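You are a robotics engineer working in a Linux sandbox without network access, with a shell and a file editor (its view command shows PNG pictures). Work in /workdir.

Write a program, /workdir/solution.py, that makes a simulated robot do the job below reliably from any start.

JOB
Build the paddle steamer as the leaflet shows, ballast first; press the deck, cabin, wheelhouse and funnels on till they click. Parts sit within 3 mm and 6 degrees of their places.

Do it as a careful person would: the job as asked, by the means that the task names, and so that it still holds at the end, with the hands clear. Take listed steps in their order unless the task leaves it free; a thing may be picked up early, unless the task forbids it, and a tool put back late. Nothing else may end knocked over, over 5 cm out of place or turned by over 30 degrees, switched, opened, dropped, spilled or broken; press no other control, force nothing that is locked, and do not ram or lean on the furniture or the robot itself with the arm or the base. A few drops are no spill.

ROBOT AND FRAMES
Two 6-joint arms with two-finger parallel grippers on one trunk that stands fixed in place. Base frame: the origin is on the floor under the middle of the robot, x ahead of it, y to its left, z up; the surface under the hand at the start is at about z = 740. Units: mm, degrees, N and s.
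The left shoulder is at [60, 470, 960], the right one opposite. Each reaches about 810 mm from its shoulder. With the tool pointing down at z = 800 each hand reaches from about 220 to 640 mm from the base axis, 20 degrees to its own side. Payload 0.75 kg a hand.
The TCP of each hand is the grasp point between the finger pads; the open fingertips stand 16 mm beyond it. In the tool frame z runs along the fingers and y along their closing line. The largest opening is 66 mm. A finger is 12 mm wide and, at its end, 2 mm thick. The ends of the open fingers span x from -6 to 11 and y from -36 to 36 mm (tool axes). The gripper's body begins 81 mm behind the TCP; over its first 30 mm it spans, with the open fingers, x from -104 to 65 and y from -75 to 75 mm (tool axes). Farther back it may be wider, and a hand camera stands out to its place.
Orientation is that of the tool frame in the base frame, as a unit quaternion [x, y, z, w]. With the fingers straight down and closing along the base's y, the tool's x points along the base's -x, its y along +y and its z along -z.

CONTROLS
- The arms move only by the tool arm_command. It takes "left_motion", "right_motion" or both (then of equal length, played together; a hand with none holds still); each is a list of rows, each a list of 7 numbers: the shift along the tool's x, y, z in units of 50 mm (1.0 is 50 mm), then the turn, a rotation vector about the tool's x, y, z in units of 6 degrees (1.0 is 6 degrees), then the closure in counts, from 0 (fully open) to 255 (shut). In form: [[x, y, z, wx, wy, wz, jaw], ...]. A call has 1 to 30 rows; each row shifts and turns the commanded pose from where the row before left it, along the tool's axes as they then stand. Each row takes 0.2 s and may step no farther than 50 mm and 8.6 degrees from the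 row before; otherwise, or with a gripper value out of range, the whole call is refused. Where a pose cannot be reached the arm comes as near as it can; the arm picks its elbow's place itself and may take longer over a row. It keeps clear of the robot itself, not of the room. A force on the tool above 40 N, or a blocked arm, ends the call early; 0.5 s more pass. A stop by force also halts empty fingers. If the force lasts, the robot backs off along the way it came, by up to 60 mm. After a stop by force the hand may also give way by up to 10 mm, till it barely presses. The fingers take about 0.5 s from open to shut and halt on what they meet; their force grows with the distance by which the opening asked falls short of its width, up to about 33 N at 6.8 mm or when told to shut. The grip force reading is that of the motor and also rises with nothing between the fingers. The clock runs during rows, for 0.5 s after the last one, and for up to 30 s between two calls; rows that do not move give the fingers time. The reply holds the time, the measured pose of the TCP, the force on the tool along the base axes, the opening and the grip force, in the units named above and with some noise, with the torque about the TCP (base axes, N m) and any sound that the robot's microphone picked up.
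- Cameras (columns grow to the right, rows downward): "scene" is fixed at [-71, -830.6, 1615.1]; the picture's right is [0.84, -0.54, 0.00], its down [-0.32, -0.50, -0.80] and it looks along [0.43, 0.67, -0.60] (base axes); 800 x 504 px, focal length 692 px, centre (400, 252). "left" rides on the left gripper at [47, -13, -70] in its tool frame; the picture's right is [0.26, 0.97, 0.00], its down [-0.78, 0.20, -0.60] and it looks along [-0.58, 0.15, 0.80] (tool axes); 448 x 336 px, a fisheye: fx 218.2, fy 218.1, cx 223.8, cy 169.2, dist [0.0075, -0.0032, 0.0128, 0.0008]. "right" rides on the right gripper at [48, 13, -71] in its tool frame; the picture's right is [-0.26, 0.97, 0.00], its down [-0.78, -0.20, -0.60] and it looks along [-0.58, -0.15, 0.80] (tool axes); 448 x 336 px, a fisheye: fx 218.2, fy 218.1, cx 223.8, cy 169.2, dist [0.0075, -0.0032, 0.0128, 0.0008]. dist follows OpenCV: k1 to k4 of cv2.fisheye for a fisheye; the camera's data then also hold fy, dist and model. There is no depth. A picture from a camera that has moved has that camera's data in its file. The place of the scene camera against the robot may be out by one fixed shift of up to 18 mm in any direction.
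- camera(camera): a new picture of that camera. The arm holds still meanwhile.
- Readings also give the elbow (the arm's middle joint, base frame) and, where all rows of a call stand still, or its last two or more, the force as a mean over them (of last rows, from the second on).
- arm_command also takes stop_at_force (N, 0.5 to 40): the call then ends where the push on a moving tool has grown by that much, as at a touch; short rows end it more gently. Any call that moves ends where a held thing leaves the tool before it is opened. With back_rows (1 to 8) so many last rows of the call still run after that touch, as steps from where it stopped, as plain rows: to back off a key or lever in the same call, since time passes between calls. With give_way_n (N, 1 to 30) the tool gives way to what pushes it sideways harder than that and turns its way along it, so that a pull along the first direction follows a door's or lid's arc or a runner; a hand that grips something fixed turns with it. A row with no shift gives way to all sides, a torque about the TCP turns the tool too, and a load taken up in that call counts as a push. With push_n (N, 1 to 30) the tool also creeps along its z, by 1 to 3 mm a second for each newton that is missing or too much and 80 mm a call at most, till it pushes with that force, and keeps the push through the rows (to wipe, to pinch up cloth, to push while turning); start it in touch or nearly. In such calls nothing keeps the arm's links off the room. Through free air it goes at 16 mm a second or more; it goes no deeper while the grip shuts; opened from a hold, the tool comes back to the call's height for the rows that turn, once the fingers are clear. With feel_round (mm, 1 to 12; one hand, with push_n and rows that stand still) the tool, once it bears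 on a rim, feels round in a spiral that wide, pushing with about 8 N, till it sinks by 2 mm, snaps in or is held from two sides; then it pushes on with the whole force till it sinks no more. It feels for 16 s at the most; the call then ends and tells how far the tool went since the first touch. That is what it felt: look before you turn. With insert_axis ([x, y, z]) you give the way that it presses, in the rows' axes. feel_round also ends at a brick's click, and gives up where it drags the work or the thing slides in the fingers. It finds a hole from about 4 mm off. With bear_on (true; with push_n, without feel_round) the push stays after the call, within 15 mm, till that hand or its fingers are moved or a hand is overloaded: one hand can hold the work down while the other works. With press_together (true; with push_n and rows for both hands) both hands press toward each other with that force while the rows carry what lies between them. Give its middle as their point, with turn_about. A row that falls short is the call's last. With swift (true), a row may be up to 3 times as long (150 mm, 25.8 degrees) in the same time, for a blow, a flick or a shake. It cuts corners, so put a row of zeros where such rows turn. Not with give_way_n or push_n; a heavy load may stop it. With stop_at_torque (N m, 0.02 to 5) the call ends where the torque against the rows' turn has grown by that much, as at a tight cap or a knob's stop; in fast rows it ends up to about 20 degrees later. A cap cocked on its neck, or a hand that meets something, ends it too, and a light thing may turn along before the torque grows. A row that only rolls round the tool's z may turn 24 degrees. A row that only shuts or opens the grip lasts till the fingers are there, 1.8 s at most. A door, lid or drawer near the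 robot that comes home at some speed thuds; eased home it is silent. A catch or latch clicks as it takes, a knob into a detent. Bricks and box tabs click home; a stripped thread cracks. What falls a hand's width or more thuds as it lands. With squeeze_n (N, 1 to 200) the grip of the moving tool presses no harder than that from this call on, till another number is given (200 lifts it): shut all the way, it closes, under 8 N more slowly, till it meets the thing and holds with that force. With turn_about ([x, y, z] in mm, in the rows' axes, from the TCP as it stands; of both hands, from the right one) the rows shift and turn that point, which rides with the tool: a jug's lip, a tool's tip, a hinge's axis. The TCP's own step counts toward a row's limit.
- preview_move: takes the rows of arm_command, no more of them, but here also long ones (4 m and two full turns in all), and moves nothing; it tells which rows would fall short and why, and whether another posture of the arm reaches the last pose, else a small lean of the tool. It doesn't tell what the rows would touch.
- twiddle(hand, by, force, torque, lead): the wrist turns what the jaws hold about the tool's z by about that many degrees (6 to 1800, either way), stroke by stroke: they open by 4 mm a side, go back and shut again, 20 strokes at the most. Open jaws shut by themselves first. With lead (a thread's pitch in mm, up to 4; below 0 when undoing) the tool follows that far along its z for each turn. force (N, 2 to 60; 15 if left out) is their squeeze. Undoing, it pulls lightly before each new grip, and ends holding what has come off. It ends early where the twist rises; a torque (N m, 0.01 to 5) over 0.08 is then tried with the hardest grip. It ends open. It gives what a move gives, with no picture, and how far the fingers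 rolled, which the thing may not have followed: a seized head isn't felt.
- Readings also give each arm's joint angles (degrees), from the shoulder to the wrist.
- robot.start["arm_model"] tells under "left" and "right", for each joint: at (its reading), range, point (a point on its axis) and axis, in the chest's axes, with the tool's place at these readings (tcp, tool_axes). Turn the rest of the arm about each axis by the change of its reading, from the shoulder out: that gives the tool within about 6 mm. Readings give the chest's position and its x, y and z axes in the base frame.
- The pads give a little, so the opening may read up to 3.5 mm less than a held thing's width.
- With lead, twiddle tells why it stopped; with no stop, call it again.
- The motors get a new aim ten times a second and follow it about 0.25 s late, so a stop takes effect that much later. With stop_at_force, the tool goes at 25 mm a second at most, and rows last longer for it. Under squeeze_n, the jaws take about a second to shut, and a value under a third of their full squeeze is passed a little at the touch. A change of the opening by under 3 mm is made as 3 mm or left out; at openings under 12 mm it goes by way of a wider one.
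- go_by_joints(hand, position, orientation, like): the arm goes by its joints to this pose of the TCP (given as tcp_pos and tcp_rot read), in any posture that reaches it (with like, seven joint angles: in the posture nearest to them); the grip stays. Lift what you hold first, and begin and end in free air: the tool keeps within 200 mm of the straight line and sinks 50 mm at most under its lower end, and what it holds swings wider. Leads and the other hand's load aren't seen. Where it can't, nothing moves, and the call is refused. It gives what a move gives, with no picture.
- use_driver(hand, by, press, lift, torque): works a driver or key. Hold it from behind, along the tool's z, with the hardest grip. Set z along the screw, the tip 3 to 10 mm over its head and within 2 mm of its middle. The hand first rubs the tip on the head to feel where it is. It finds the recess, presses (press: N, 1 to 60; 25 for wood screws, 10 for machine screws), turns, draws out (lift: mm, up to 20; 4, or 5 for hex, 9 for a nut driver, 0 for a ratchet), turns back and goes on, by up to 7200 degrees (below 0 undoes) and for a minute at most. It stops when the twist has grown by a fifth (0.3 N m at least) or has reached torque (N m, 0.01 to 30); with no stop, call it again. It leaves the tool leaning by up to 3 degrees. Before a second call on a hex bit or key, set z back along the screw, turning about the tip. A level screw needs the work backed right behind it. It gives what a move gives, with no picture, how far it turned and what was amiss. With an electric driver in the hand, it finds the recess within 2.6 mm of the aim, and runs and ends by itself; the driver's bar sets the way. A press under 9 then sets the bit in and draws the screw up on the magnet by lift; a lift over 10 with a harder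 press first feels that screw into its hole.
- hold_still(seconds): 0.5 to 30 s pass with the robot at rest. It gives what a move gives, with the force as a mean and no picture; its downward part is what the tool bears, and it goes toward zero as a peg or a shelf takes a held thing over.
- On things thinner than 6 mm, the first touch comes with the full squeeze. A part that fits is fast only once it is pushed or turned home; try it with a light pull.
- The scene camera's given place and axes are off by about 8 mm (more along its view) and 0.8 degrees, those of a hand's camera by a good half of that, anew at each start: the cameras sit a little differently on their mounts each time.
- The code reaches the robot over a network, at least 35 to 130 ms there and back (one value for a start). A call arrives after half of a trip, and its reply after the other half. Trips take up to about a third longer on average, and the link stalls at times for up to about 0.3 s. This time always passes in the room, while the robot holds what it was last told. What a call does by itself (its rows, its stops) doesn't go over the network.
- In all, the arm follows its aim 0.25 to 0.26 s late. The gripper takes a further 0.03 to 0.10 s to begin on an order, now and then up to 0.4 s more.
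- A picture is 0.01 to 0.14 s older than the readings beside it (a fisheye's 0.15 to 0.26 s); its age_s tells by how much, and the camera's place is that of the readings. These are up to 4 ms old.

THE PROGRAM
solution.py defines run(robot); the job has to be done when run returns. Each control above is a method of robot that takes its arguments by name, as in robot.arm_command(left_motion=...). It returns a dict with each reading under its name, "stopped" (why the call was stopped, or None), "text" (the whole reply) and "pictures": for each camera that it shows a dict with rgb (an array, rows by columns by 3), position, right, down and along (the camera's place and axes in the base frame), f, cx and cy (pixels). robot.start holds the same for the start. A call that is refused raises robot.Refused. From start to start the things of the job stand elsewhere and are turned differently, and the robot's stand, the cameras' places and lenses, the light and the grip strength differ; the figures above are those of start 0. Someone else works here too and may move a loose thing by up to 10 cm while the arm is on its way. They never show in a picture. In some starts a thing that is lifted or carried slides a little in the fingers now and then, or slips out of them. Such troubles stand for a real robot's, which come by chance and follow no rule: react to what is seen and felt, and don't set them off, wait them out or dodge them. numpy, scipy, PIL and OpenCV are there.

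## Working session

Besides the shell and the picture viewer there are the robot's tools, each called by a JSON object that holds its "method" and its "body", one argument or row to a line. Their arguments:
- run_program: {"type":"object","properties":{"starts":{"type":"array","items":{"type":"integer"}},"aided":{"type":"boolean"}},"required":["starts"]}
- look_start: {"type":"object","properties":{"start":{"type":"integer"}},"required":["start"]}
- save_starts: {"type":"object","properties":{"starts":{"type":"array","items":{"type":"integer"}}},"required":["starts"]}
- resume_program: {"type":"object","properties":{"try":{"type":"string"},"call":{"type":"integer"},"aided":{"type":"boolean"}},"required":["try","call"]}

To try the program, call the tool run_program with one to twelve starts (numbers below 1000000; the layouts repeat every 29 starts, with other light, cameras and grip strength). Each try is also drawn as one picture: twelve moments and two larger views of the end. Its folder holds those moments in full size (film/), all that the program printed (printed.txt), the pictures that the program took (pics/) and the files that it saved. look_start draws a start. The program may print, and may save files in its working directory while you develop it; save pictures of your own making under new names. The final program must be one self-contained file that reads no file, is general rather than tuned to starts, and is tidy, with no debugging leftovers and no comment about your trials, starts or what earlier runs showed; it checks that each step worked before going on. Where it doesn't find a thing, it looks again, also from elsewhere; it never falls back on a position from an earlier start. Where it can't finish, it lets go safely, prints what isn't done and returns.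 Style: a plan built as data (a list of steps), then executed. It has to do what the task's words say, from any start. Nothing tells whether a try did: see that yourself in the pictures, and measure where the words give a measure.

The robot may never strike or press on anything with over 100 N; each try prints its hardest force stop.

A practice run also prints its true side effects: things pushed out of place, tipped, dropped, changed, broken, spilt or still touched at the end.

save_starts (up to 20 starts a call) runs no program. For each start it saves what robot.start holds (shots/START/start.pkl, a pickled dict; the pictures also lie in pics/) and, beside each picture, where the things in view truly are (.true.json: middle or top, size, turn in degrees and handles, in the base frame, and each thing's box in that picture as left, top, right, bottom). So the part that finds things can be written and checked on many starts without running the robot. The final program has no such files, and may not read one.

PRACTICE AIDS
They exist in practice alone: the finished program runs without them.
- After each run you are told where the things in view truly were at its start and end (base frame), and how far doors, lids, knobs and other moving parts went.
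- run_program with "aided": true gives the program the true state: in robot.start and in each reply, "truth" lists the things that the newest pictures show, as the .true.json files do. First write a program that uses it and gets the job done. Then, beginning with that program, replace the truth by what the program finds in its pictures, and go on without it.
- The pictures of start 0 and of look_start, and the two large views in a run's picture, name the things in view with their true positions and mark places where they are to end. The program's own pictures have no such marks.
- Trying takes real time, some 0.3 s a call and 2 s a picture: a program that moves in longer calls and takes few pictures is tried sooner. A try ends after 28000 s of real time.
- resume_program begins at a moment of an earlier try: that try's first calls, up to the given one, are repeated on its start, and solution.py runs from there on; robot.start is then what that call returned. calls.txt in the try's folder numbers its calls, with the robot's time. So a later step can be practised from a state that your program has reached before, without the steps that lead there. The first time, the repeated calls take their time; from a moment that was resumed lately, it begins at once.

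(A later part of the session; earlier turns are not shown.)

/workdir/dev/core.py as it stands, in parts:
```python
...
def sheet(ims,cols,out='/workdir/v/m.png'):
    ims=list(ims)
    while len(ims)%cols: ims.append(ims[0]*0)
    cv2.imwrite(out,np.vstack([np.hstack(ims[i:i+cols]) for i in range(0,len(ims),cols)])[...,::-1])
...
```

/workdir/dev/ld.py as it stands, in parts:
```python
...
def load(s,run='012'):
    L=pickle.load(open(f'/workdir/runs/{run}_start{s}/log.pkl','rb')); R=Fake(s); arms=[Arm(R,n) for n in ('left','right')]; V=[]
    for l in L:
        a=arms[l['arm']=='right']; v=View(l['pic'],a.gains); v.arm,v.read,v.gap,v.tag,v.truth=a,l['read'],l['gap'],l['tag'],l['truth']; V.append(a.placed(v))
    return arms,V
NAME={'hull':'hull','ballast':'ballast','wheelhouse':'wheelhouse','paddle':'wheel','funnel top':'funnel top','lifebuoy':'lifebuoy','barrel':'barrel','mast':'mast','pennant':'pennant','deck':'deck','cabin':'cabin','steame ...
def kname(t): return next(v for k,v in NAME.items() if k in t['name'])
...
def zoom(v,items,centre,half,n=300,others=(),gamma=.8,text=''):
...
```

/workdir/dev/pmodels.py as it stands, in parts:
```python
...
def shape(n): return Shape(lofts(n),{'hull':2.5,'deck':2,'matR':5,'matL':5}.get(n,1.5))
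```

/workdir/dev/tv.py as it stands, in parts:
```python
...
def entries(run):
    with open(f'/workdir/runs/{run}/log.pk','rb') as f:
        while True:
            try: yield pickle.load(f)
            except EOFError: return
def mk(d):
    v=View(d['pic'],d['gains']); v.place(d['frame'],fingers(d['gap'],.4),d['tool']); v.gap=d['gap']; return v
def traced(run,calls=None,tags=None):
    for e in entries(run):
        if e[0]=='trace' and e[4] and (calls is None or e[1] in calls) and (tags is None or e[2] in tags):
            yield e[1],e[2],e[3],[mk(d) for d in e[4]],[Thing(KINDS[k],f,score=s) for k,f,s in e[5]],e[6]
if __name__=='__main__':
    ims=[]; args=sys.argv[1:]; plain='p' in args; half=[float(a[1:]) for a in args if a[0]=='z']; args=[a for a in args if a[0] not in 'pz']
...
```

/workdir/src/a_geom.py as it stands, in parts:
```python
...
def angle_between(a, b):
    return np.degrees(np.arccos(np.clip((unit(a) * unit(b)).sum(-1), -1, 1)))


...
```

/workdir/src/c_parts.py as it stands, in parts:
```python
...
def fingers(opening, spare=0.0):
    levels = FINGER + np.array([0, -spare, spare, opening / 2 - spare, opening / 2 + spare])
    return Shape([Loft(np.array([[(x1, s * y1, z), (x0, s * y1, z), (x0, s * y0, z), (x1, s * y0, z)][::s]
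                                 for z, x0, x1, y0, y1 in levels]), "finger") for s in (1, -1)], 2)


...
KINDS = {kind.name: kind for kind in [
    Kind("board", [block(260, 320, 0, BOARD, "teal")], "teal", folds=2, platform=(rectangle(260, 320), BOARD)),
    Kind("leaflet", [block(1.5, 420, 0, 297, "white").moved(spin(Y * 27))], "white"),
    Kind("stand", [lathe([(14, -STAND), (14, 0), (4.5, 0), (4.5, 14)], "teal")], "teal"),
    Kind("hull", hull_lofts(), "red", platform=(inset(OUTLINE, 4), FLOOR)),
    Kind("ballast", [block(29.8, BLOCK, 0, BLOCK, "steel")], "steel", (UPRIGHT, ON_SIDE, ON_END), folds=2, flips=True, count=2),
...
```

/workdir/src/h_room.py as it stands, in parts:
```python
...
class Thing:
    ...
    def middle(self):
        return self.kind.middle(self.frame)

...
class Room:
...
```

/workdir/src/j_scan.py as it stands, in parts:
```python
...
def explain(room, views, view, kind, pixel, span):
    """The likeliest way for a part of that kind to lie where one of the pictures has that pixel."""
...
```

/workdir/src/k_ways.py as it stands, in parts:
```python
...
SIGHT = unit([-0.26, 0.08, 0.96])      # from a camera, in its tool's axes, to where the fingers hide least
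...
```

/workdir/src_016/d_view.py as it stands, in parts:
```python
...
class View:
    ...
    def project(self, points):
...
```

{"method": "run_program", "body": {
  "starts": [4,5,6,9,10,11,13,15,17,20],
  "aided": true
}}

```text
start 4: the program ran to its end; ended at 239 s after 115 calls; force stops 0; side effects: none; picture: runs/019_start4/film.png
truly, at the start (base frame, mm): toy steamer hull middle [482.0, 13.0, 760.0], turned -48.0 degrees; ballast block middle [540.0, 338.0, 758.0], turned -81.0 degrees; ballast block middle [540.0, 286.0, 758.0], turned 3.0 degrees; paddle wheel middle [530.0, 434.0, 774.0], turned -81.0 degrees; funnel top middle [580.0, -195.0, 755.0], turned -90.0 degrees; toy lifebuoy middle [500.0, -195.0, 760.0], turned -90.0 degrees; toy barrel middle [491.0, -424.0, 754.0], turned 88.0 degrees; funnel top middle [580.0, -275.0, 755.0], turned -90.0 degrees; toy lifebuoy middle [500.0, -275.0, 760.0], turned -90.0 degrees; toy barrel middle [241.0, -314.0, 754.0], turned 51.0 degrees; toy mast middle [610.0, -360.0, 796.0], turned -90.0 degrees; toy pennant middle [433.0, -338.0, 759.0], turned -169.0 degrees; steamer deck middle [744.0, 393.0, 761.0], turned -81.0 degrees; steamer cabin middle [631.0, 433.0, 770.0], turned -81.0 degrees; wheelhouse middle [614.0, 270.0, 763.0], turned -53.0 degrees; steamer funnel middle [572.0, -238.0, 758.0], turned -69.0 degrees
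truly, at the end (base frame, mm): toy steamer hull middle [482.0, 13.0, 760.0], turned -48.0 degrees; ballast block middle [540.0, 338.0, 758.0], turned -81.0 degrees; ballast block middle [540.0, 286.0, 758.0], turned 3.0 degrees; paddle wheel middle [530.0, 434.0, 774.0], turned -81.0 degrees; funnel top middle [580.0, -195.0, 755.0], turned -90.0 degrees; toy lifebuoy middle [500.0, -195.0, 760.0], turned -90.0 degrees; toy barrel middle [455.0, -497.0, 754.0], turned 87.0 degrees; funnel top middle [580.0, -275.0, 755.0], turned -90.0 degrees; toy lifebuoy middle [500.0, -275.0, 760.0], turned -90.0 degrees; toy barrel middle [241.0, -314.0, 754.0], turned 51.0 degrees; toy mast middle [610.0, -360.0, 796.0], turned -90.0 degrees; toy pennant middle [433.0, -338.0, 759.0], turned -169.0 degrees; steamer deck middle [744.0, 393.0, 761.0], turned -81.0 degrees; steamer cabin middle [631.0, 433.0, 770.0], turned -81.0 degrees; wheelhouse middle [614.0, 270.0, 763.0], turned -53.0 degrees; steamer funnel middle [572.0, -238.0, 758.0], turned -69.0 degrees
calls 115 time 239 cpu 24

start 5: the program ran to its end; ended at 200 s after 92 calls; force stops 0; side effects: none; picture: runs/019_start5/film.png
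truly, at the start (base frame, mm): toy steamer hull middle [531.0, 35.0, 760.0], turned 16.0 degrees; ballast block middle [559.0, 309.0, 758.0], turned 174.0 degrees; ballast block middle [498.0, 236.0, 750.0], turned 45.0 degrees; paddle wheel middle [528.0, 482.0, 774.0], turned -91.0 degrees; funnel top middle [597.0, -233.0, 755.0], turned 80.0 degrees; toy lifebuoy middle [500.0, -195.0, 760.0], turned -90.0 degrees; toy barrel middle [402.0, -397.0, 762.0], turned -163.0 degrees; funnel top middle [580.0, -275.0, 755.0], turned -90.0 degrees; toy lifebuoy middle [500.0, -275.0, 760.0], turned -90.0 degrees; toy barrel middle [458.0, -327.0, 762.0], turned -117.0 degrees; toy mast middle [610.0, -360.0, 796.0], turned -90.0 degrees; toy pennant middle [309.0, -225.0, 751.0], turned -144.0 degrees; steamer deck middle [732.0, 406.0, 761.0], turned -91.0 degrees; steamer cabin middle [628.0, 465.0, 770.0], turned -91.0 degrees; wheelhouse middle [656.0, 305.0, 763.0], turned -3.0 degrees; steamer funnel middle [663.0, -217.0, 758.0], turned -93.0 degrees
truly, at the end (base frame, mm): toy steamer hull middle [531.0, 35.0, 760.0], turned 16.0 degrees; ballast block middle [559.0, 309.0, 758.0], turned 174.0 degrees; ballast block middle [498.0, 236.0, 750.0], turned 45.0 degrees; paddle wheel middle [528.0, 482.0, 774.0], turned -91.0 degrees; funnel top middle [597.0, -233.0, 755.0], turned 80.0 degrees; toy lifebuoy middle [500.0, -195.0, 760.0], turned -90.0 degrees; toy barrel middle [402.0, -397.0, 762.0], turned -163.0 degrees; funnel top middle [580.0, -275.0, 755.0], turned -90.0 degrees; toy lifebuoy middle [500.0, -275.0, 760.0], turned -90.0 degrees; toy barrel middle [458.0, -327.0, 762.0], turned -117.0 degrees; toy mast middle [610.0, -360.0, 796.0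], turned -90.0 degrees; toy pennant middle [309.0, -225.0, 751.0], turned -144.0 degrees; steamer deck middle [732.0, 406.0, 761.0], turned -91.0 degrees; steamer cabin middle [628.0, 465.0, 770.0], turned -91.0 degrees; wheelhouse middle [656.0, 305.0, 763.0], turned -3.0 degrees; steamer funnel middle [663.0, -217.0, 758.0], turned -93.0 degrees
calls 92 time 199 cpu 25

start 6: the program ran to its end; ended at 135 s after 70 calls; force stops 0; side effects: none; picture: runs/019_start6/film.png
truly, at the start (base frame, mm): toy steamer hull middle [553.0, 100.0, 760.0], turned 100.0 degrees; ballast block middle [518.0, 399.0, 758.0], turned -98.0 degrees; ballast block middle [547.0, 312.0, 758.0], turned 109.0 degrees; paddle wheel middle [536.0, 494.0, 774.0], turned -98.0 degrees; funnel top middle [580.0, -195.0, 755.0], turned -90.0 degrees; toy lifebuoy middle [500.0, -195.0, 760.0], turned -90.0 degrees; toy barrel middle [277.0, -297.0, 754.0], turned 80.0 degrees; funnel top middle [609.0, -232.0, 755.0], turned -4.0 degrees; toy lifebuoy middle [500.0, -275.0, 760.0], turned -90.0 degrees; toy barrel middle [433.0, -388.0, 762.0], turned -145.0 degrees; toy mast middle [610.0, -360.0, 796.0], turned -90.0 degrees; toy pennant middle [219.0, -200.0, 751.0], turned -177.0 degrees; steamer deck middle [729.0, 392.0, 761.0], turned -98.0 degrees; steamer cabin middle [633.0, 463.0, 770.0], turned -98.0 degrees; wheelhouse middle [485.0, 278.0, 758.0], turned -107.0 degrees; steamer funnel middle [662.0, -232.0, 758.0], turned -31.0 degrees
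truly, at the end (base frame, mm): toy steamer hull middle [553.0, 100.0, 760.0], turned 100.0 degrees; ballast block middle [518.0, 399.0, 758.0], turned -98.0 degrees; ballast block middle [547.0, 312.0, 758.0], turned 109.0 degrees; paddle wheel middle [536.0, 494.0, 774.0], turned -98.0 degrees; funnel top middle [580.0, -195.0, 755.0], turned -90.0 degrees; toy lifebuoy middle [500.0, -195.0, 760.0], turned -90.0 degrees; toy barrel middle [277.0, -297.0, 754.0], turned 80.0 degrees; funnel top middle [609.0, -232.0, 755.0], turned -4.0 degrees; toy lifebuoy middle [500.0, -275.0, 760.0], turned -90.0 degrees; toy barrel middle [433.0, -388.0, 762.0], turned -145.0 degrees; toy mast middle [610.0, -360.0, 796.0], turned -90.0 degrees; toy pennant middle [219.0, -200.0, 751.0], turned -177.0 degrees; steamer deck middle [729.0, 392.0, 761.0], turned -98.0 degrees; steamer cabin middle [633.0, 463.0, 770.0], turned -98.0 degrees; wheelhouse middle [485.0, 278.0, 758.0], turned -107.0 degrees; steamer funnel middle [662.0, -232.0, 758.0], turned -31.0 degrees
calls 70 time 135 cpu 18

start 9: the program ran to its end; ended at 302 s after 144 calls; force stops 0; side effects: none; picture: runs/019_start9/film.png
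truly, at the start (base frame, mm): toy steamer hull middle [495.0, 39.0, 760.0], turned -10.0 degrees; ballast block middle [498.0, 360.0, 758.0], turned -106.0 degrees; ballast block middle [515.0, 300.0, 758.0], turned 17.0 degrees; paddle wheel middle [529.0, 451.0, 774.0], turned -106.0 degrees; funnel top middle [580.0, -245.0, 755.0], turned -90.0 degrees; toy lifebuoy middle [500.0, -245.0, 760.0], turned -90.0 degrees; toy barrel middle [470.0, -395.0, 762.0], turned -17.0 degrees; funnel top middle [542.0, -277.0, 755.0], turned -168.0 degrees; toy lifebuoy middle [500.0, -325.0, 760.0], turned -90.0 degrees; toy barrel middle [349.0, -396.0, 750.0], turned -90.0 degrees; toy mast middle [610.0, -410.0, 796.0], turned -90.0 degrees; toy pennant middle [459.0, -249.0, 759.0], turned 89.0 degrees; steamer deck middle [707.0, 325.0, 761.0], turned -106.0 degrees; steamer cabin middle [621.0, 408.0, 770.0], turned -106.0 degrees; wheelhouse middle [585.0, 268.0, 763.0], turned 158.0 degrees; steamer funnel middle [660.0, -245.0, 771.0], turned -90.0 degrees
truly, at the end (base frame, mm): toy steamer hull middle [495.0, 39.0, 760.0], turned -10.0 degrees; ballast block middle [498.0, 360.0, 758.0], turned -106.0 degrees; ballast block middle [515.0, 300.0, 758.0], turned 17.0 degrees; paddle wheel middle [529.0, 451.0, 774.0], turned -106.0 degrees; funnel top middle [580.0, -245.0, 755.0], turned -90.0 degrees; toy lifebuoy middle [500.0, -245.0, 760.0], turned -90.0 degrees; toy barrel middle [470.0, -395.0, 762.0], turned -17.0 degrees; funnel top middle [542.0, -277.0, 755.0], turned -168.0 degrees; toy lifebuoy middle [500.0, -325.0, 760.0], turned -90.0 degrees; toy barrel middle [349.0, -396.0, 750.0], turned -90.0 degrees; toy mast middle [610.0, -410.0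, 796.0], turned -90.0 degrees; toy pennant middle [459.0, -249.0, 759.0], turned 89.0 degrees; steamer deck middle [707.0, 325.0, 761.0], turned -106.0 degrees; steamer cabin middle [621.0, 408.0, 770.0], turned -106.0 degrees; wheelhouse middle [585.0, 268.0, 763.0], turned 158.0 degrees; steamer funnel middle [660.0, -245.0, 771.0], turned -90.0 degrees
calls 144 time 302 cpu 35

start 10: the program ran to its end; ended at 218 s after 107 calls; force stops 0; side effects: none; picture: runs/019_start10/film.png
truly, at the start (base frame, mm): toy steamer hull middle [476.0, 96.0, 760.0], turned -168.0 degrees; ballast block middle [529.0, 337.0, 758.0], turned -91.0 degrees; ballast block middle [528.0, 267.0, 758.0], turned -91.0 degrees; paddle wheel middle [535.0, 434.0, 774.0], turned -91.0 degrees; funnel top middle [611.0, -195.0, 755.0], turned 105.0 degrees; toy lifebuoy middle [500.0, -195.0, 760.0], turned -90.0 degrees; toy barrel middle [457.0, -215.0, 762.0], turned 55.0 degrees; funnel top middle [575.0, -238.0, 755.0], turned -5.0 degrees; toy lifebuoy middle [500.0, -275.0, 760.0], turned -90.0 degrees; toy barrel middle [466.0, -409.0, 762.0], turned -54.0 degrees; toy mast middle [610.0, -360.0, 796.0], turned -90.0 degrees; toy pennant middle [393.0, -324.0, 759.0], turned -25.0 degrees; steamer deck middle [739.0, 358.0, 761.0], turned -91.0 degrees; steamer cabin middle [473.0, 508.0, 766.0], turned -169.0 degrees; wheelhouse middle [603.0, 271.0, 763.0], turned 119.0 degrees; steamer funnel middle [679.0, -208.0, 758.0], turned 72.0 degrees
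truly, at the end (base frame, mm): toy steamer hull middle [476.0, 96.0, 760.0], turned -168.0 degrees; ballast block middle [529.0, 337.0, 758.0], turned -91.0 degrees; ballast block middle [528.0, 267.0, 758.0], turned -91.0 degrees; paddle wheel middle [535.0, 434.0, 774.0], turned -91.0 degrees; funnel top middle [611.0, -195.0, 755.0], turned 105.0 degrees; toy lifebuoy middle [500.0, -195.0, 760.0], turned -90.0 degrees; toy barrel middle [457.0, -215.0, 762.0], turned 55.0 degrees; funnel top middle [575.0, -238.0, 755.0], turned -5.0 degrees; toy lifebuoy middle [500.0, -275.0, 760.0], turned -90.0 degrees; toy mast middle [610.0, -360.0, 796.0], turned -90.0 degrees; toy pennant middle [393.0, -324.0, 759.0], turned -25.0 degrees; steamer deck middle [739.0, 358.0, 761.0], turned -91.0 degrees; steamer cabin middle [473.0, 508.0, 766.0], turned -169.0 degrees; wheelhouse middle [603.0, 271.0, 763.0], turned 119.0 degrees; steamer funnel middle [679.0, -208.0, 758.0], turned 72.0 degrees; steamer funnel middle [660.0, -275.0, 771.0], turned -90.0 degrees
calls 107 time 218 cpu 28

start 11: the program ran to its end; ended at 161 s after 76 calls; force stops 0; side effects: none; picture: runs/019_start11/film.png
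truly, at the start (base frame, mm): toy steamer hull middle [507.0, -98.0, 760.0], turned -158.0 degrees; ballast block middle [548.0, 250.0, 758.0], turned -78.0 degrees; ballast block middle [551.0, 175.0, 758.0], turned -104.0 degrees; paddle wheel middle [532.0, 345.0, 774.0], turned -78.0 degrees; funnel top middle [669.0, -329.0, 755.0], turned 91.0 degrees; toy lifebuoy middle [500.0, -295.0, 760.0], turned -90.0 degrees; toy barrel middle [345.0, -329.0, 754.0], turned 14.0 degrees; funnel top middle [609.0, -336.0, 755.0], turned 47.0 degrees; toy lifebuoy middle [500.0, -375.0, 760.0], turned -90.0 degrees; toy barrel middle [458.0, -460.0, 762.0], turned -47.0 degrees; toy mast middle [610.0, -460.0, 796.0], turned -90.0 degrees; toy pennant middle [392.0, -461.0, 759.0], turned -153.0 degrees; steamer deck middle [748.0, 317.0, 761.0], turned -78.0 degrees; steamer cabin middle [633.0, 350.0, 770.0], turned -78.0 degrees; wheelhouse middle [661.0, 223.0, 763.0], turned -78.0 degrees; steamer funnel middle [561.0, -327.0, 758.0], turned 112.0 degrees
truly, at the end (base frame, mm): toy steamer hull middle [507.0, -98.0, 760.0], turned -158.0 degrees; ballast block middle [548.0, 250.0, 758.0], turned -78.0 degrees; ballast block middle [551.0, 175.0, 758.0], turned -104.0 degrees; paddle wheel middle [532.0, 345.0, 774.0], turned -78.0 degrees; funnel top middle [669.0, -329.0, 755.0], turned 91.0 degrees; toy lifebuoy middle [500.0, -295.0, 760.0], turned -90.0 degrees; toy barrel middle [345.0, -329.0, 754.0], turned 14.0 degrees; funnel top middle [609.0, -336.0, 755.0], turned 47.0 degrees; toy lifebuoy middle [500.0, -375.0, 760.0], turned -90.0 degrees; toy barrel middle [458.0, -460.0, 762.0], turned -47.0 degrees; toy mast middle [610.0, -460.0,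 796.0], turned -90.0 degrees; toy pennant middle [392.0, -461.0, 759.0], turned -153.0 degrees; steamer deck middle [748.0, 317.0, 761.0], turned -78.0 degrees; steamer cabin middle [633.0, 350.0, 770.0], turned -78.0 degrees; wheelhouse middle [661.0, 223.0, 763.0], turned -78.0 degrees; steamer funnel middle [561.0, -327.0, 758.0], turned 112.0 degrees
calls 76 time 161 cpu 20

start 13: the program ran to its end; ended at 316 s after 156 calls; force stops 0; side effects: none; picture: runs/019_start13/film.png
truly, at the start (base frame, mm): toy steamer hull middle [533.0, 25.0, 760.0], turned 139.0 degrees; ballast block middle [564.0, 289.0, 758.0], turned -162.0 degrees; ballast block middle [502.0, 231.0, 750.0], turned -48.0 degrees; paddle wheel middle [547.0, 443.0, 774.0], turned -84.0 degrees; funnel top middle [565.0, -217.0, 755.0], turned -117.0 degrees; toy lifebuoy middle [500.0, -195.0, 760.0], turned -90.0 degrees; toy barrel middle [505.0, -431.0, 754.0], turned -98.0 degrees; funnel top middle [580.0, -275.0, 755.0], turned -90.0 degrees; toy lifebuoy middle [500.0, -275.0, 760.0], turned -90.0 degrees; toy barrel middle [437.0, -318.0, 762.0], turned 150.0 degrees; toy mast middle [610.0, -360.0, 796.0], turned -90.0 degrees; toy pennant middle [387.0, -389.0, 759.0], turned -66.0 degrees; steamer deck middle [758.0, 390.0, 761.0], turned -84.0 degrees; steamer cabin middle [648.0, 436.0, 770.0], turned -84.0 degrees; wheelhouse middle [647.0, 271.0, 763.0], turned -110.0 degrees; steamer funnel middle [669.0, -231.0, 758.0], turned -132.0 degrees
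truly, at the end (base frame, mm): toy steamer hull middle [533.0, 25.0, 760.0], turned 139.0 degrees; ballast block middle [564.0, 289.0, 758.0], turned -162.0 degrees; ballast block middle [502.0, 231.0, 750.0], turned -48.0 degrees; paddle wheel middle [547.0, 443.0, 774.0], turned -84.0 degrees; funnel top middle [565.0, -217.0, 755.0], turned -117.0 degrees; toy lifebuoy middle [500.0, -195.0, 760.0], turned -90.0 degrees; toy barrel middle [505.0, -431.0, 754.0], turned -98.0 degrees; funnel top middle [580.0, -275.0, 755.0], turned -90.0 degrees; toy lifebuoy middle [500.0, -275.0, 760.0], turned -90.0 degrees; toy barrel middle [437.0, -318.0, 762.0], turned 150.0 degrees; toy mast middle [610.0, -360.0, 796.0], turned -90.0 degrees; toy pennant middle [387.0, -389.0, 759.0], turned -66.0 degrees; steamer deck middle [758.0, 390.0, 761.0], turned -84.0 degrees; steamer cabin middle [648.0, 436.0, 770.0], turned -84.0 degrees; wheelhouse middle [647.0, 271.0, 763.0], turned -110.0 degrees; steamer funnel middle [669.0, -231.0, 758.0], turned -132.0 degrees
calls 156 time 316 cpu 31

start 15: the program ran to its end; ended at 569 s after 273 calls; force stops 0; side effects: none; picture: runs/019_start15/film.png
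truly, at the start (base frame, mm): toy steamer hull middle [520.0, -12.0, 760.0], turned -19.0 degrees; ballast block middle [598.0, 198.0, 758.0], turned -157.0 degrees; ballast block middle [493.0, 132.0, 755.0], turned 48.0 degrees; paddle wheel middle [500.0, 337.0, 774.0], turned -73.0 degrees; funnel top middle [580.0, -295.0, 755.0], turned -90.0 degrees; toy lifebuoy middle [500.0, -295.0, 760.0], turned -90.0 degrees; toy barrel middle [417.0, -357.0, 762.0], turned -116.0 degrees; funnel top middle [561.0, -333.0, 755.0], turned -138.0 degrees; toy lifebuoy middle [500.0, -375.0, 760.0], turned -90.0 degrees; toy barrel middle [337.0, -522.0, 754.0], turned -47.0 degrees; toy mast middle [610.0, -460.0, 796.0], turned -90.0 degrees; toy pennant middle [311.0, -337.0, 751.0], turned 144.0 degrees; steamer deck middle [717.0, 328.0, 761.0], turned -73.0 degrees; steamer cabin middle [600.0, 351.0, 770.0], turned -73.0 degrees; wheelhouse middle [639.0, 227.0, 763.0], turned -73.0 degrees; steamer funnel middle [632.0, -297.0, 758.0], turned 122.0 degrees
truly, at the end (base frame, mm): toy steamer hull middle [520.0, -12.0, 760.0], turned -19.0 degrees; ballast block middle [598.0, 198.0, 758.0], turned -157.0 degrees; ballast block middle [493.0, 132.0, 755.0], turned 48.0 degrees; paddle wheel middle [500.0, 337.0, 774.0], turned -73.0 degrees; funnel top middle [580.0, -295.0, 755.0], turned -90.0 degrees; toy lifebuoy middle [500.0, -295.0, 760.0], turned -90.0 degrees; toy barrel middle [417.0, -357.0, 762.0], turned -116.0 degrees; funnel top middle [561.0, -333.0, 755.0], turned -138.0 degrees; toy lifebuoy middle [500.0, -375.0, 760.0], turned -90.0 degrees; toy barrel middle [337.0, -522.0, 754.0], turned -47.0 degrees; toy mast middle [610.0, -460.0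, 796.0], turned -90.0 degrees; steamer deck middle [717.0, 328.0, 761.0], turned -73.0 degrees; steamer cabin middle [600.0, 351.0, 770.0], turned -73.0 degrees; wheelhouse middle [639.0, 227.0, 763.0], turned -73.0 degrees; steamer funnel middle [632.0, -297.0, 758.0], turned 122.0 degrees; steamer funnel middle [490.0, -220.0, 750.0], turned 85.0 degrees
calls 273 time 569 cpu 50

start 17: the program ran to its end; ended at 316 s after 155 calls; force stops 0; side effects: none; picture: runs/019_start17/film.png
truly, at the start (base frame, mm): toy steamer hull middle [473.0, 66.0, 760.0], turned 90.0 degrees; ballast block middle [456.0, 497.0, 750.0], turned 50.0 degrees; ballast block middle [530.0, 273.0, 758.0], turned -90.0 degrees; paddle wheel middle [535.0, 440.0, 774.0], turned -90.0 degrees; funnel top middle [551.0, -195.0, 755.0], turned 111.0 degrees; toy lifebuoy middle [500.0, -195.0, 760.0], turned -90.0 degrees; toy barrel middle [266.0, -204.0, 754.0], turned -120.0 degrees; funnel top middle [517.0, -237.0, 755.0], turned -179.0 degrees; toy lifebuoy middle [500.0, -275.0, 760.0], turned -90.0 degrees; toy mast middle [610.0, -360.0, 796.0], turned -90.0 degrees; toy pennant middle [370.0, -387.0, 751.0], turned -104.0 degrees; steamer deck middle [740.0, 367.0, 761.0], turned -90.0 degrees; steamer cabin middle [635.0, 424.0, 770.0], turned -90.0 degrees; wheelhouse middle [597.0, 276.0, 763.0], turned -149.0 degrees; steamer funnel middle [673.0, -224.0, 758.0], turned -114.0 degrees; steamer funnel middle [625.0, -231.0, 758.0], turned -107.0 degrees
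truly, at the end (base frame, mm): toy steamer hull middle [473.0, 66.0, 760.0], turned 90.0 degrees; ballast block middle [456.0, 497.0, 750.0], turned 50.0 degrees; ballast block middle [530.0, 273.0, 758.0], turned -90.0 degrees; paddle wheel middle [535.0, 440.0, 774.0], turned -90.0 degrees; funnel top middle [551.0, -195.0, 755.0], turned 111.0 degrees; toy lifebuoy middle [500.0, -195.0, 760.0], turned -90.0 degrees; toy barrel middle [266.0, -204.0, 754.0], turned -120.0 degrees; funnel top middle [517.0, -237.0, 755.0], turned -179.0 degrees; toy lifebuoy middle [500.0, -275.0, 760.0], turned -90.0 degrees; toy barrel middle [502.0, -378.0, 762.0], turned 106.0 degrees; toy mast middle [610.0, -360.0, 796.0], turned -90.0 degrees; toy pennant middle [370.0, -387.0, 751.0], turned -104.0 degrees; steamer deck middle [740.0, 367.0, 761.0], turned -90.0 degrees; steamer cabin middle [635.0, 424.0, 770.0], turned -90.0 degrees; wheelhouse middle [597.0, 276.0, 763.0], turned -149.0 degrees; steamer funnel middle [673.0, -224.0, 758.0], turned -114.0 degrees
calls 155 time 316 cpu 32

start 20: the program ran to its end; ended at 188 s after 93 calls; force stops 0; side effects: none; picture: runs/019_start20/film.png
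truly, at the start (base frame, mm): toy steamer hull middle [505.0, 11.0, 760.0], turned -162.0 degrees; ballast block middle [506.0, 220.0, 750.0], turned 176.0 degrees; ballast block middle [529.0, 283.0, 758.0], turned -141.0 degrees; paddle wheel middle [515.0, 436.0, 774.0], turned -90.0 degrees; funnel top middle [617.0, -232.0, 755.0], turned 166.0 degrees; toy lifebuoy middle [500.0, -195.0, 760.0], turned -90.0 degrees; toy barrel middle [418.0, -332.0, 762.0], turned 37.0 degrees; funnel top middle [546.0, -234.0, 755.0], turned -89.0 degrees; toy lifebuoy middle [500.0, -275.0, 760.0], turned -90.0 degrees; toy barrel middle [366.0, -279.0, 754.0], turned -143.0 degrees; toy mast middle [610.0, -360.0, 796.0], turned -90.0 degrees; toy pennant middle [475.0, -342.0, 759.0], turned 86.0 degrees; steamer deck middle [720.0, 363.0, 761.0], turned -90.0 degrees; steamer cabin middle [615.0, 420.0, 770.0], turned -90.0 degrees; wheelhouse middle [471.0, 509.0, 760.0], turned 51.0 degrees; steamer funnel middle [681.0, -215.0, 758.0], turned 72.0 degrees
truly, at the end (base frame, mm): toy steamer hull middle [505.0, 11.0, 760.0], turned -162.0 degrees; ballast block middle [506.0, 220.0, 750.0], turned 176.0 degrees; ballast block middle [529.0, 283.0, 758.0], turned -141.0 degrees; paddle wheel middle [515.0, 436.0, 774.0], turned -90.0 degrees; funnel top middle [617.0, -232.0, 755.0], turned 166.0 degrees; toy lifebuoy middle [500.0, -195.0, 760.0], turned -90.0 degrees; toy barrel middle [418.0, -332.0, 762.0], turned 37.0 degrees; funnel top middle [546.0, -234.0, 755.0], turned -89.0 degrees; toy lifebuoy middle [500.0, -275.0, 760.0], turned -90.0 degrees; toy barrel middle [366.0, -279.0, 754.0], turned -143.0 degrees; toy mast middle [610.0, -360.0,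 796.0], turned -90.0 degrees; toy pennant middle [475.0, -342.0, 759.0], turned 86.0 degrees; steamer deck middle [720.0, 363.0, 761.0], turned -90.0 degrees; steamer cabin middle [615.0, 420.0, 770.0], turned -90.0 degrees; wheelhouse middle [471.0, 509.0, 760.0], turned 51.0 degrees; steamer funnel middle [681.0, -215.0, 758.0], turned 72.0 degrees
calls 93 time 188 cpu 23
```

```bash
cd /workdir/dev && cat > sv.py <<'E'
"""sv.py RUN..: survey and inventory against the truth"""
from tv import *
def truths(run,upto):
    T={}
    for e in entries(run):
        if e[0]=='call' and e[1]<=upto:
            for t in e[4].get('truth') or []:
                if 'centre' in t and any(k in t['name'] for k in NAME): T[(kname(t),*t['centre'])]=t
    return list(T.values())
def report(things,T):
    out=[]; used=[]
    for th in things:
        if th.kind.name in ('board','leaflet'): continue
        c=[t for t in T if kname(t)==th.kind.name]; t=min(c,key=lambda t:np.linalg.norm(t['centre']-th.middle)) if c else None
        if t and np.linalg.norm(t['centre']-th.middle)<25:
            used.append(t); tilt=angle_between(th.frame[:3,2],Z); tilt=abs(90-tilt) if th.kind.name=='wheel' else tilt
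            dt=min(abs(tilt-t['tilt']),abs(180-tilt-t['tilt']) if th.kind.flips else 999); dz=th.middle[2]-t['centre'][2]
            bad=(dt>8 and th.kind.name!='ballast') or abs(dz)>(3.5 if th.kind.name!='deck' else 7)
            out.append(f"{th.kind.name[-4:]} {th.score:.2f}"+(f" BAD(t{tilt:.0f}/{t['tilt']} dz{dz:.0f})" if bad else ''))
        else: out.append(f"EXTRA({th.kind.name} {th.score:.2f} {th.middle.round()})")
    return '; '.join(out)+' MISSING '+str([(kname(t),t['centre']) for t in T if not any(t is u for u in used)])
if __name__=='__main__':
  for run in sys.argv[1:]:
    for e in entries(run):
        if e[0]=='trace' and e[2] in ('survey','counted'):
            print(run[4:],e[2],e[1],report([Thing(KINDS[k],f,score=s) for k,f,s in e[5]],truths(run,e[1])))
E
python sv.py $(cd ../runs; ls -d 019*); grep -h -v "==" ../runs/019_start{15,9,13}/trace.txt | cut -c1-60 | paste - - - | column -t -s$'\t'
```

```text
start10 survey 71 hull 2.00; deck 1.44; abin 1.52; ouse 1.42; heel 1.47; buoy 1.15; buoy 1.01; EXTRA(funnel 1.24 [ 675. -272.  771.]); nnel 1.33; rrel 1.14; rrel 1.18; mast 1.15; nant 1.30 BAD(t82/0 dz-6);  top 1.05 BAD(t90/0 dz4);  top 1.00; last 1.33; last 1.37 MISSING []
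start10 counted 107 hull 2.00; deck 1.44; abin 1.52; ouse 1.42; heel 1.47; nnel 1.33; last 1.33; last 1.37; buoy 1.23; nant 1.38 BAD(t180/0 dz0); rrel 0.98;  top 0.98 BAD(t90/0 dz4); buoy 1.28; rrel 1.15; EXTRA(funnel 1.20 [ 675. -273.  772.]); mast 1.28;  top 1.08 BAD(t90/0 dz4) MISSING []
start11 survey 70 hull 2.00; deck 1.41; abin 1.38; ouse 1.20; heel 1.39; buoy 1.39; buoy 1.45; nnel 1.57; EXTRA(funnel 1.28 [ 661. -375.  771.]); rrel 1.30; rrel 1.38; mast 1.32; nant 1.33;  top 1.40;  top 1.40; last 1.27; last 1.29 MISSING []
start11 counted 76 hull 2.00; buoy 1.39; buoy 1.45; nnel 1.57; EXTRA(funnel 1.28 [ 661. -375.  771.]); rrel 1.30; rrel 1.38; mast 1.32; nant 1.33;  top 1.40;  top 1.40; last 1.27; deck 1.05; ouse 1.27; heel 1.23; last 1.22; abin 1.44 MISSING []
start13 survey 71 hull 2.00; deck 1.46; abin 1.48; ouse 1.22; heel 1.49; buoy 1.26; buoy 1.30; nnel 1.06; nnel 1.14; rrel 1.04; rrel 1.27; mast 1.00; nant 1.14;  top 0.89 BAD(t90/0 dz4);  top 1.01 BAD(t90/0 dz3); last 1.35; last 1.38 MISSING []
start13 counted 156 rrel 1.27; last 1.35; nant 1.56; nnel 1.11; buoy 1.30; rrel 1.13; mast 1.25; hull 1.58; last 1.41; ouse 1.29; heel 1.31; deck 1.47; abin 1.69; nnel 1.08; buoy 1.22;  top 0.82 BAD(t90/0 dz4);  top 0.85 BAD(t90/0 dz4) MISSING []
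start15 survey 70 hull 2.00; deck 1.49; abin 1.50; ouse 1.29; heel 1.29; buoy 1.15; buoy 1.25; EXTRA(funnel 1.02 [ 488. -218.  750.]); nnel 1.23; rrel 1.17; rrel 1.12; mast 1.05;  top 0.94 BAD(t90/0 dz3);  top 0.81 BAD(t90/0 dz3); last 1.30; last 1.29 MISSING [('pennant', [311.0, -337.0, 751.0])]
start15 counted 273 hull 2.00; last 1.30; last 1.29; buoy 0.95; rrel 1.20; rrel 1.31; heel 1.18; nant 0.87; mast 1.35; abin 1.52; ouse 1.12; deck 1.49; buoy 1.10; EXTRA(funnel 1.14 [ 487. -218.  750.]); nnel 1.31;  top 0.91 BAD(t90/0 dz4);  top 0.90 BAD(t90/0 dz4) MISSING []
start17 survey 68 hull 2.00; deck 1.45; abin 1.61; ouse 1.29; heel 1.43; buoy 1.14; buoy 1.18; nnel 1.47; nnel 1.47; rrel 1.22; rrel 1.16; mast 1.23; nant 1.13;  top 1.15 BAD(t90/0 dz4);  top 1.01; last 1.27; last 1.30 MISSING []
start17 counted 155 last 1.30; rrel 1.15; last 1.27; hull 1.38; ouse 1.33; heel 1.45; deck 1.38; abin 1.62; buoy 1.16; mast 1.39; rrel 1.17; nant 1.08 BAD(t12/0 dz2); buoy 1.24; nnel 1.43; nnel 1.47;  top 0.96 BAD(t90/0 dz3);  top 1.04 BAD(t90/0 dz4) MISSING []
start20 survey 69 hull 2.00; deck 1.35; abin 1.45; ouse 1.50; heel 1.58; buoy 1.35; buoy 1.18; EXTRA(funnel 1.17 [ 660. -274.  771.]); nnel 1.31; rrel 1.02 BAD(t21/0 dz2); rrel 1.23; mast 1.34; nant 1.41;  top 1.25 BAD(t90/0 dz3);  top 1.22; last 1.26; last 1.30 MISSING []
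start20 counted 93 hull 2.00; deck 1.35; abin 1.45; ouse 1.50; heel 1.58; last 1.26; last 1.30; mast 1.51; rrel 1.35; nant 1.41; buoy 1.19; rrel 1.22; buoy 1.24; nnel 1.36; EXTRA(funnel 1.17 [ 662. -274.  771.]);  top 1.18;  top 0.96 BAD(t90/0 dz4) MISSING []
start4 survey 70 hull 2.00; deck 1.48; abin 1.40; ouse 1.44; heel 1.41; buoy 1.25; buoy 1.19; nnel 1.20; nnel 1.03; rrel 1.00; rrel 1.10; mast 1.23; nant 1.43;  top 1.02;  top 0.95 BAD(t90/0 dz4); last 1.30; last 1.34 MISSING []
start4 counted 115 hull 2.00; heel 1.41; last 1.30; last 1.34; deck 1.23; ouse 1.50; abin 1.73; mast 1.33; buoy 1.31; rrel 1.25; nant 1.62; rrel 1.36; buoy 1.34; nnel 1.61; nnel 1.10;  top 1.16;  top 1.38 MISSING [('barrel', [491.0, -424.0, 754.0])]
start5 survey 71 hull 2.00; deck 1.23; abin 1.14; ouse 1.30; heel 1.42; buoy 1.38; buoy 1.34; nnel 1.47; EXTRA(funnel 1.34 [ 705. -245.  750.]); rrel 1.27; rrel 1.30; mast 1.21; nant 1.17;  top 1.34;  top 1.34; last 1.41; last 1.31 MISSING []
start5 counted 92 hull 2.00; buoy 1.38; buoy 1.34; nnel 1.47; EXTRA(funnel 1.34 [ 705. -245.  750.]); rrel 1.27; rrel 1.30; mast 1.21;  top 1.34;  top 1.34; last 1.41; last 1.31; ouse 1.20; deck 1.49; heel 1.44; abin 1.57; nant 1.17 MISSING []
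start6 survey 70 hull 2.00; deck 1.55; abin 1.67; ouse 1.42; heel 1.62; buoy 1.36; buoy 1.35; EXTRA(funnel 1.52 [ 508. -358.  758.]); nnel 1.52; rrel 1.30; rrel 1.40; mast 1.37; nant 1.30;  top 1.44;  top 1.41; last 1.41; last 1.22 MISSING []
start6 counted 70 hull 2.00; deck 1.55; abin 1.67; ouse 1.42; heel 1.62; buoy 1.36; buoy 1.35; EXTRA(funnel 1.52 [ 508. -358.  758.]); nnel 1.52; rrel 1.30; rrel 1.40; mast 1.37; nant 1.30;  top 1.44;  top 1.41; last 1.41; last 1.22 MISSING []
start9 survey 68 hull 2.00; deck 1.31; abin 1.56; ouse 1.31; heel 1.49; buoy 1.29; buoy 1.22; EXTRA(funnel 1.52 [ 598. -286.  758.]); nnel 1.25; rrel 1.05; rrel 1.20; nant 1.37;  top 1.11 BAD(t90/0 dz3);  top 1.06; last 1.17; last 1.14 MISSING [('mast', [610.0, -410.0, 796.0])]
start9 counted 144 hull 2.00; rrel 1.33; abin 1.52; rrel 1.09; buoy 1.15; nant 1.56; buoy 1.37; EXTRA(funnel 1.52 [ 598. -287.  758.]); nnel 1.43; mast 1.31;  top 1.03 BAD(t90/0 dz4);  top 0.91 BAD(t90/0 dz4); heel 1.51; last 1.39; ouse 1.40; deck 1.09; last 1.35 MISSING []bash: column: command not found
```

```bash
cd /workdir/dev && cat > ft0.py <<'E'
from tv import *
ims=[]
for s in (4,9,10,13,15,17,20):
    L=[x for x in traced(f'019_start{s}',None,['find']) if x[2]=='funnel top']
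    if not L: continue
    for n,tag,name,V,T,k in L[:1]+L[-1:]:
        for v in V:
            t=min([t for t in T if t.kind.name==name],key=lambda t:angle_between(t.middle-v.eye,v.frame[:3,2]))
            ims.append(zoom(v,[],t.middle,24,230,gamma=.6,text=f'{s} {n} {t.score:.2f} t{angle_between(t.frame[:3,2],Z):.0f}'))
sheet(ims,8)
E
python ft0.py
```

```text
(no output)
```

View /workdir/v/m.png

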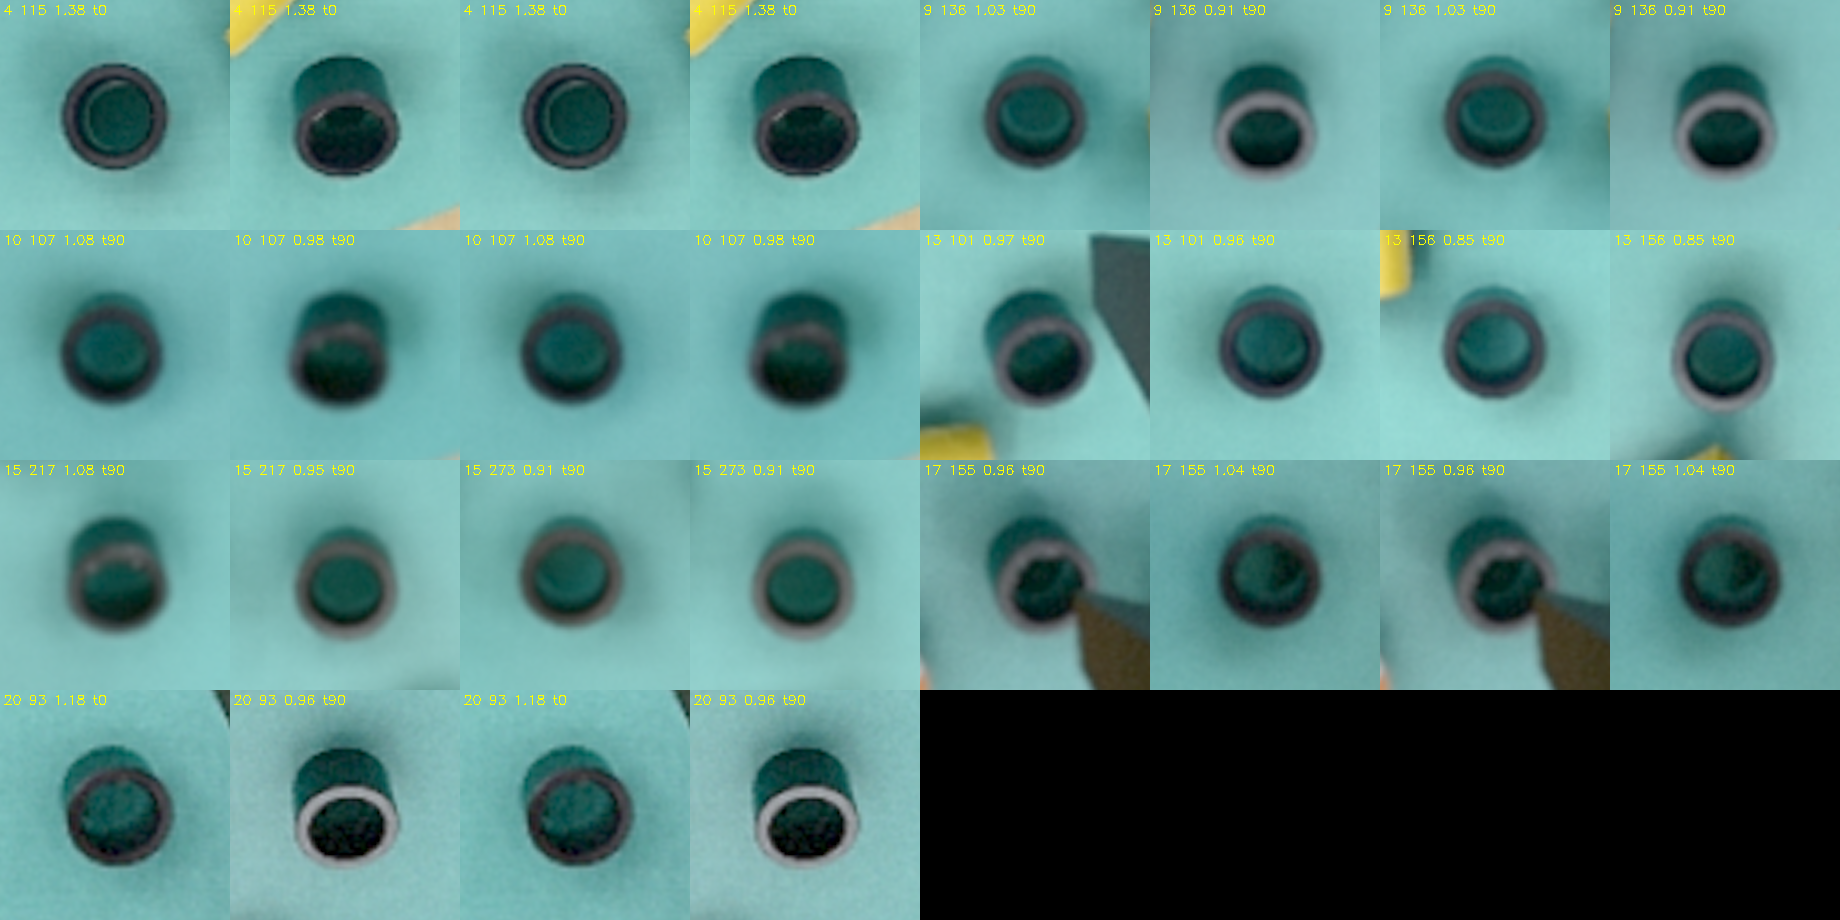

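```bash
cd /workdir/dev && cat > ds.py <<'E'
"""collects close views of loose parts with their truth -> close.pkl"""
from sv import *
out=[]
for run in sorted(os.listdir('/workdir/runs')):
    if run[:3]<'016' or not os.path.exists(f'/workdir/runs/{run}/log.pk'): continue
    truth={}; boards=None; cps=sorted(int(f[2:-3]) for f in os.listdir(f'/workdir/runs/{run}') if f.startswith('cp'))
    if not cps: continue
    st=pickle.load(open(f'/workdir/runs/{run}/cp{cps[0]}.pk','rb'))[0]
    boards=[b[3]['frame'][1] for b in st[3]['room'][3]['boards'][1]]; leaflet=[b[3]['frame'][1] for b in st[3]['room'][3]['leaflet'][1]]; recent=[]
    for e in entries(run):
        if e[0]=='call' and e[4].get('truth'): recent=recent[-1:]+[e[4]['truth']]
        if e[0]=='trace' and e[2]=='find' and len(e[4])==2 and not (run=='017_start10' and e[1]>470):
            V=[mk(d) for d in e[4]]; T=[Thing(KINDS[k],f,score=s) for k,f,s in e[5]]; c=[t for t in T if t.kind.name==e[3]]
            if not c: continue
            aimed=lambda p: sum(angle_between(p-v.eye,v.fingers[0][1][:3,:3]@(SIGHT*[1,1 if d['arm']=='left' else -1,1])) for v,d in zip(V,e[4]))
            t=min(c,key=lambda t:aimed(t.middle)); tt=[u for r in recent for u in r if 'centre' in u and any(k in u['name'] for k in NAME) and kname(u)==e[3] and np.linalg.norm(u['centre']-t.middle)<25]
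            if tt and aimed(t.middle)<30: out.append(dict(run=run,n=e[1],kind=e[3],views=e[4],things=e[5],target=T.index(t),truth=tt[-1],boards=boards,leaflet=leaflet))
pickle.dump(out,open('close.pkl','wb')); import collections; print(collections.Counter(o['kind'] for o in out))
E
python ds.py; cat > ft1.py <<'E'
from tv import *
D=pickle.load(open('close.pkl','rb'))
def setup(d):
    room=Room(); room.boards=[Thing(KINDS['board'],f) for f in d['boards']]; room.leaflet=[Thing(KINDS['leaflet'],f) for f in d['leaflet']]
    room.loose=[Thing(KINDS[k],f,score=s) for k,f,s in d['things']]; t=room.loose.pop(d['target']); return room,t,[mk(x) for x in d['views']]
def rests(room,t,V):
    kind=t.kind; out=[]; allr=kind.rests
    for r in allr:
        kind.rests=(r,); f=explain(room,V,V[-1],kind,V[-1].project(t.middle),0.5*kind.shape.radius+5); out.append(f[0] if f else None)
    kind.rests=allr; return out
if __name__=='__main__':
  for d in D:
    if d['kind'] not in sys.argv[1:]: continue
    room,t,V=setup(d); F=rests(room,t,V)
    print(d['run'],d['n'],d['kind'],'tilt',d['truth']['tilt'],'z',d['truth']['centre'][2],' '.join(f'{f.score:.2f}(t{angle_between(f.frame[:3,2],Z):.0f} z{f.middle[2]:.0f})' for f in F))
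E
python ft1.py "funnel top"
```

```text
Counter({'barrel': 41, 'funnel': 32, 'mast': 27, 'lifebuoy': 21, 'ballast': 19, 'deck': 17, 'hull': 16, 'funnel top': 16, 'cabin': 11, 'wheel': 8, 'wheelhouse': 8, 'pennant': 6})
016_start2 734 funnel top tilt 0 z 755.0 1.30(t0 z755) 1.10(t90 z759)
016_start2 761 funnel top tilt 0 z 755.0 1.26(t0 z755) 1.17(t90 z759)
017_start16 658 funnel top tilt 28 z 752.0 1.22(t26 z749) 1.21(t64 z751)
017_start16 687 funnel top tilt 0 z 755.0 0.92(t0 z755) 0.93(t90 z759)
017_start16 775 funnel top tilt 0 z 755.0 0.90(t0 z755) 0.81(t90 z759)
019_start10 107 funnel top tilt 0 z 755.0 1.01(t0 z755) 1.11(t90 z759)
019_start13 101 funnel top tilt 0 z 755.0 0.83(t0 z755) 0.92(t90 z759)
019_start13 107 funnel top tilt 0 z 755.0 0.79(t0 z755) 0.89(t90 z759)
019_start13 156 funnel top tilt 0 z 755.0 0.77(t0 z755) 0.88(t90 z759)
019_start15 217 funnel top tilt 0 z 755.0 0.83(t0 z755) 0.97(t90 z759)
019_start15 223 funnel top tilt 0 z 755.0 0.73(t0 z755) 0.91(t90 z759)
019_start15 273 funnel top tilt 0 z 755.0 0.76(t0 z755) 0.93(t90 z759)
019_start17 155 funnel top tilt 0 z 755.0 0.97(t0 z755) 1.07(t90 z759)
019_start20 93 funnel top tilt 0 z 755.0 0.84(t0 z755) 0.95(t90 z759)
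019_start4 115 funnel top tilt 0 z 755.0 1.38(t0 z755) 1.17(t90 z759)
019_start9 136 funnel top tilt 0 z 755.0 0.99(t0 z755) 1.05(t90 z759)
```

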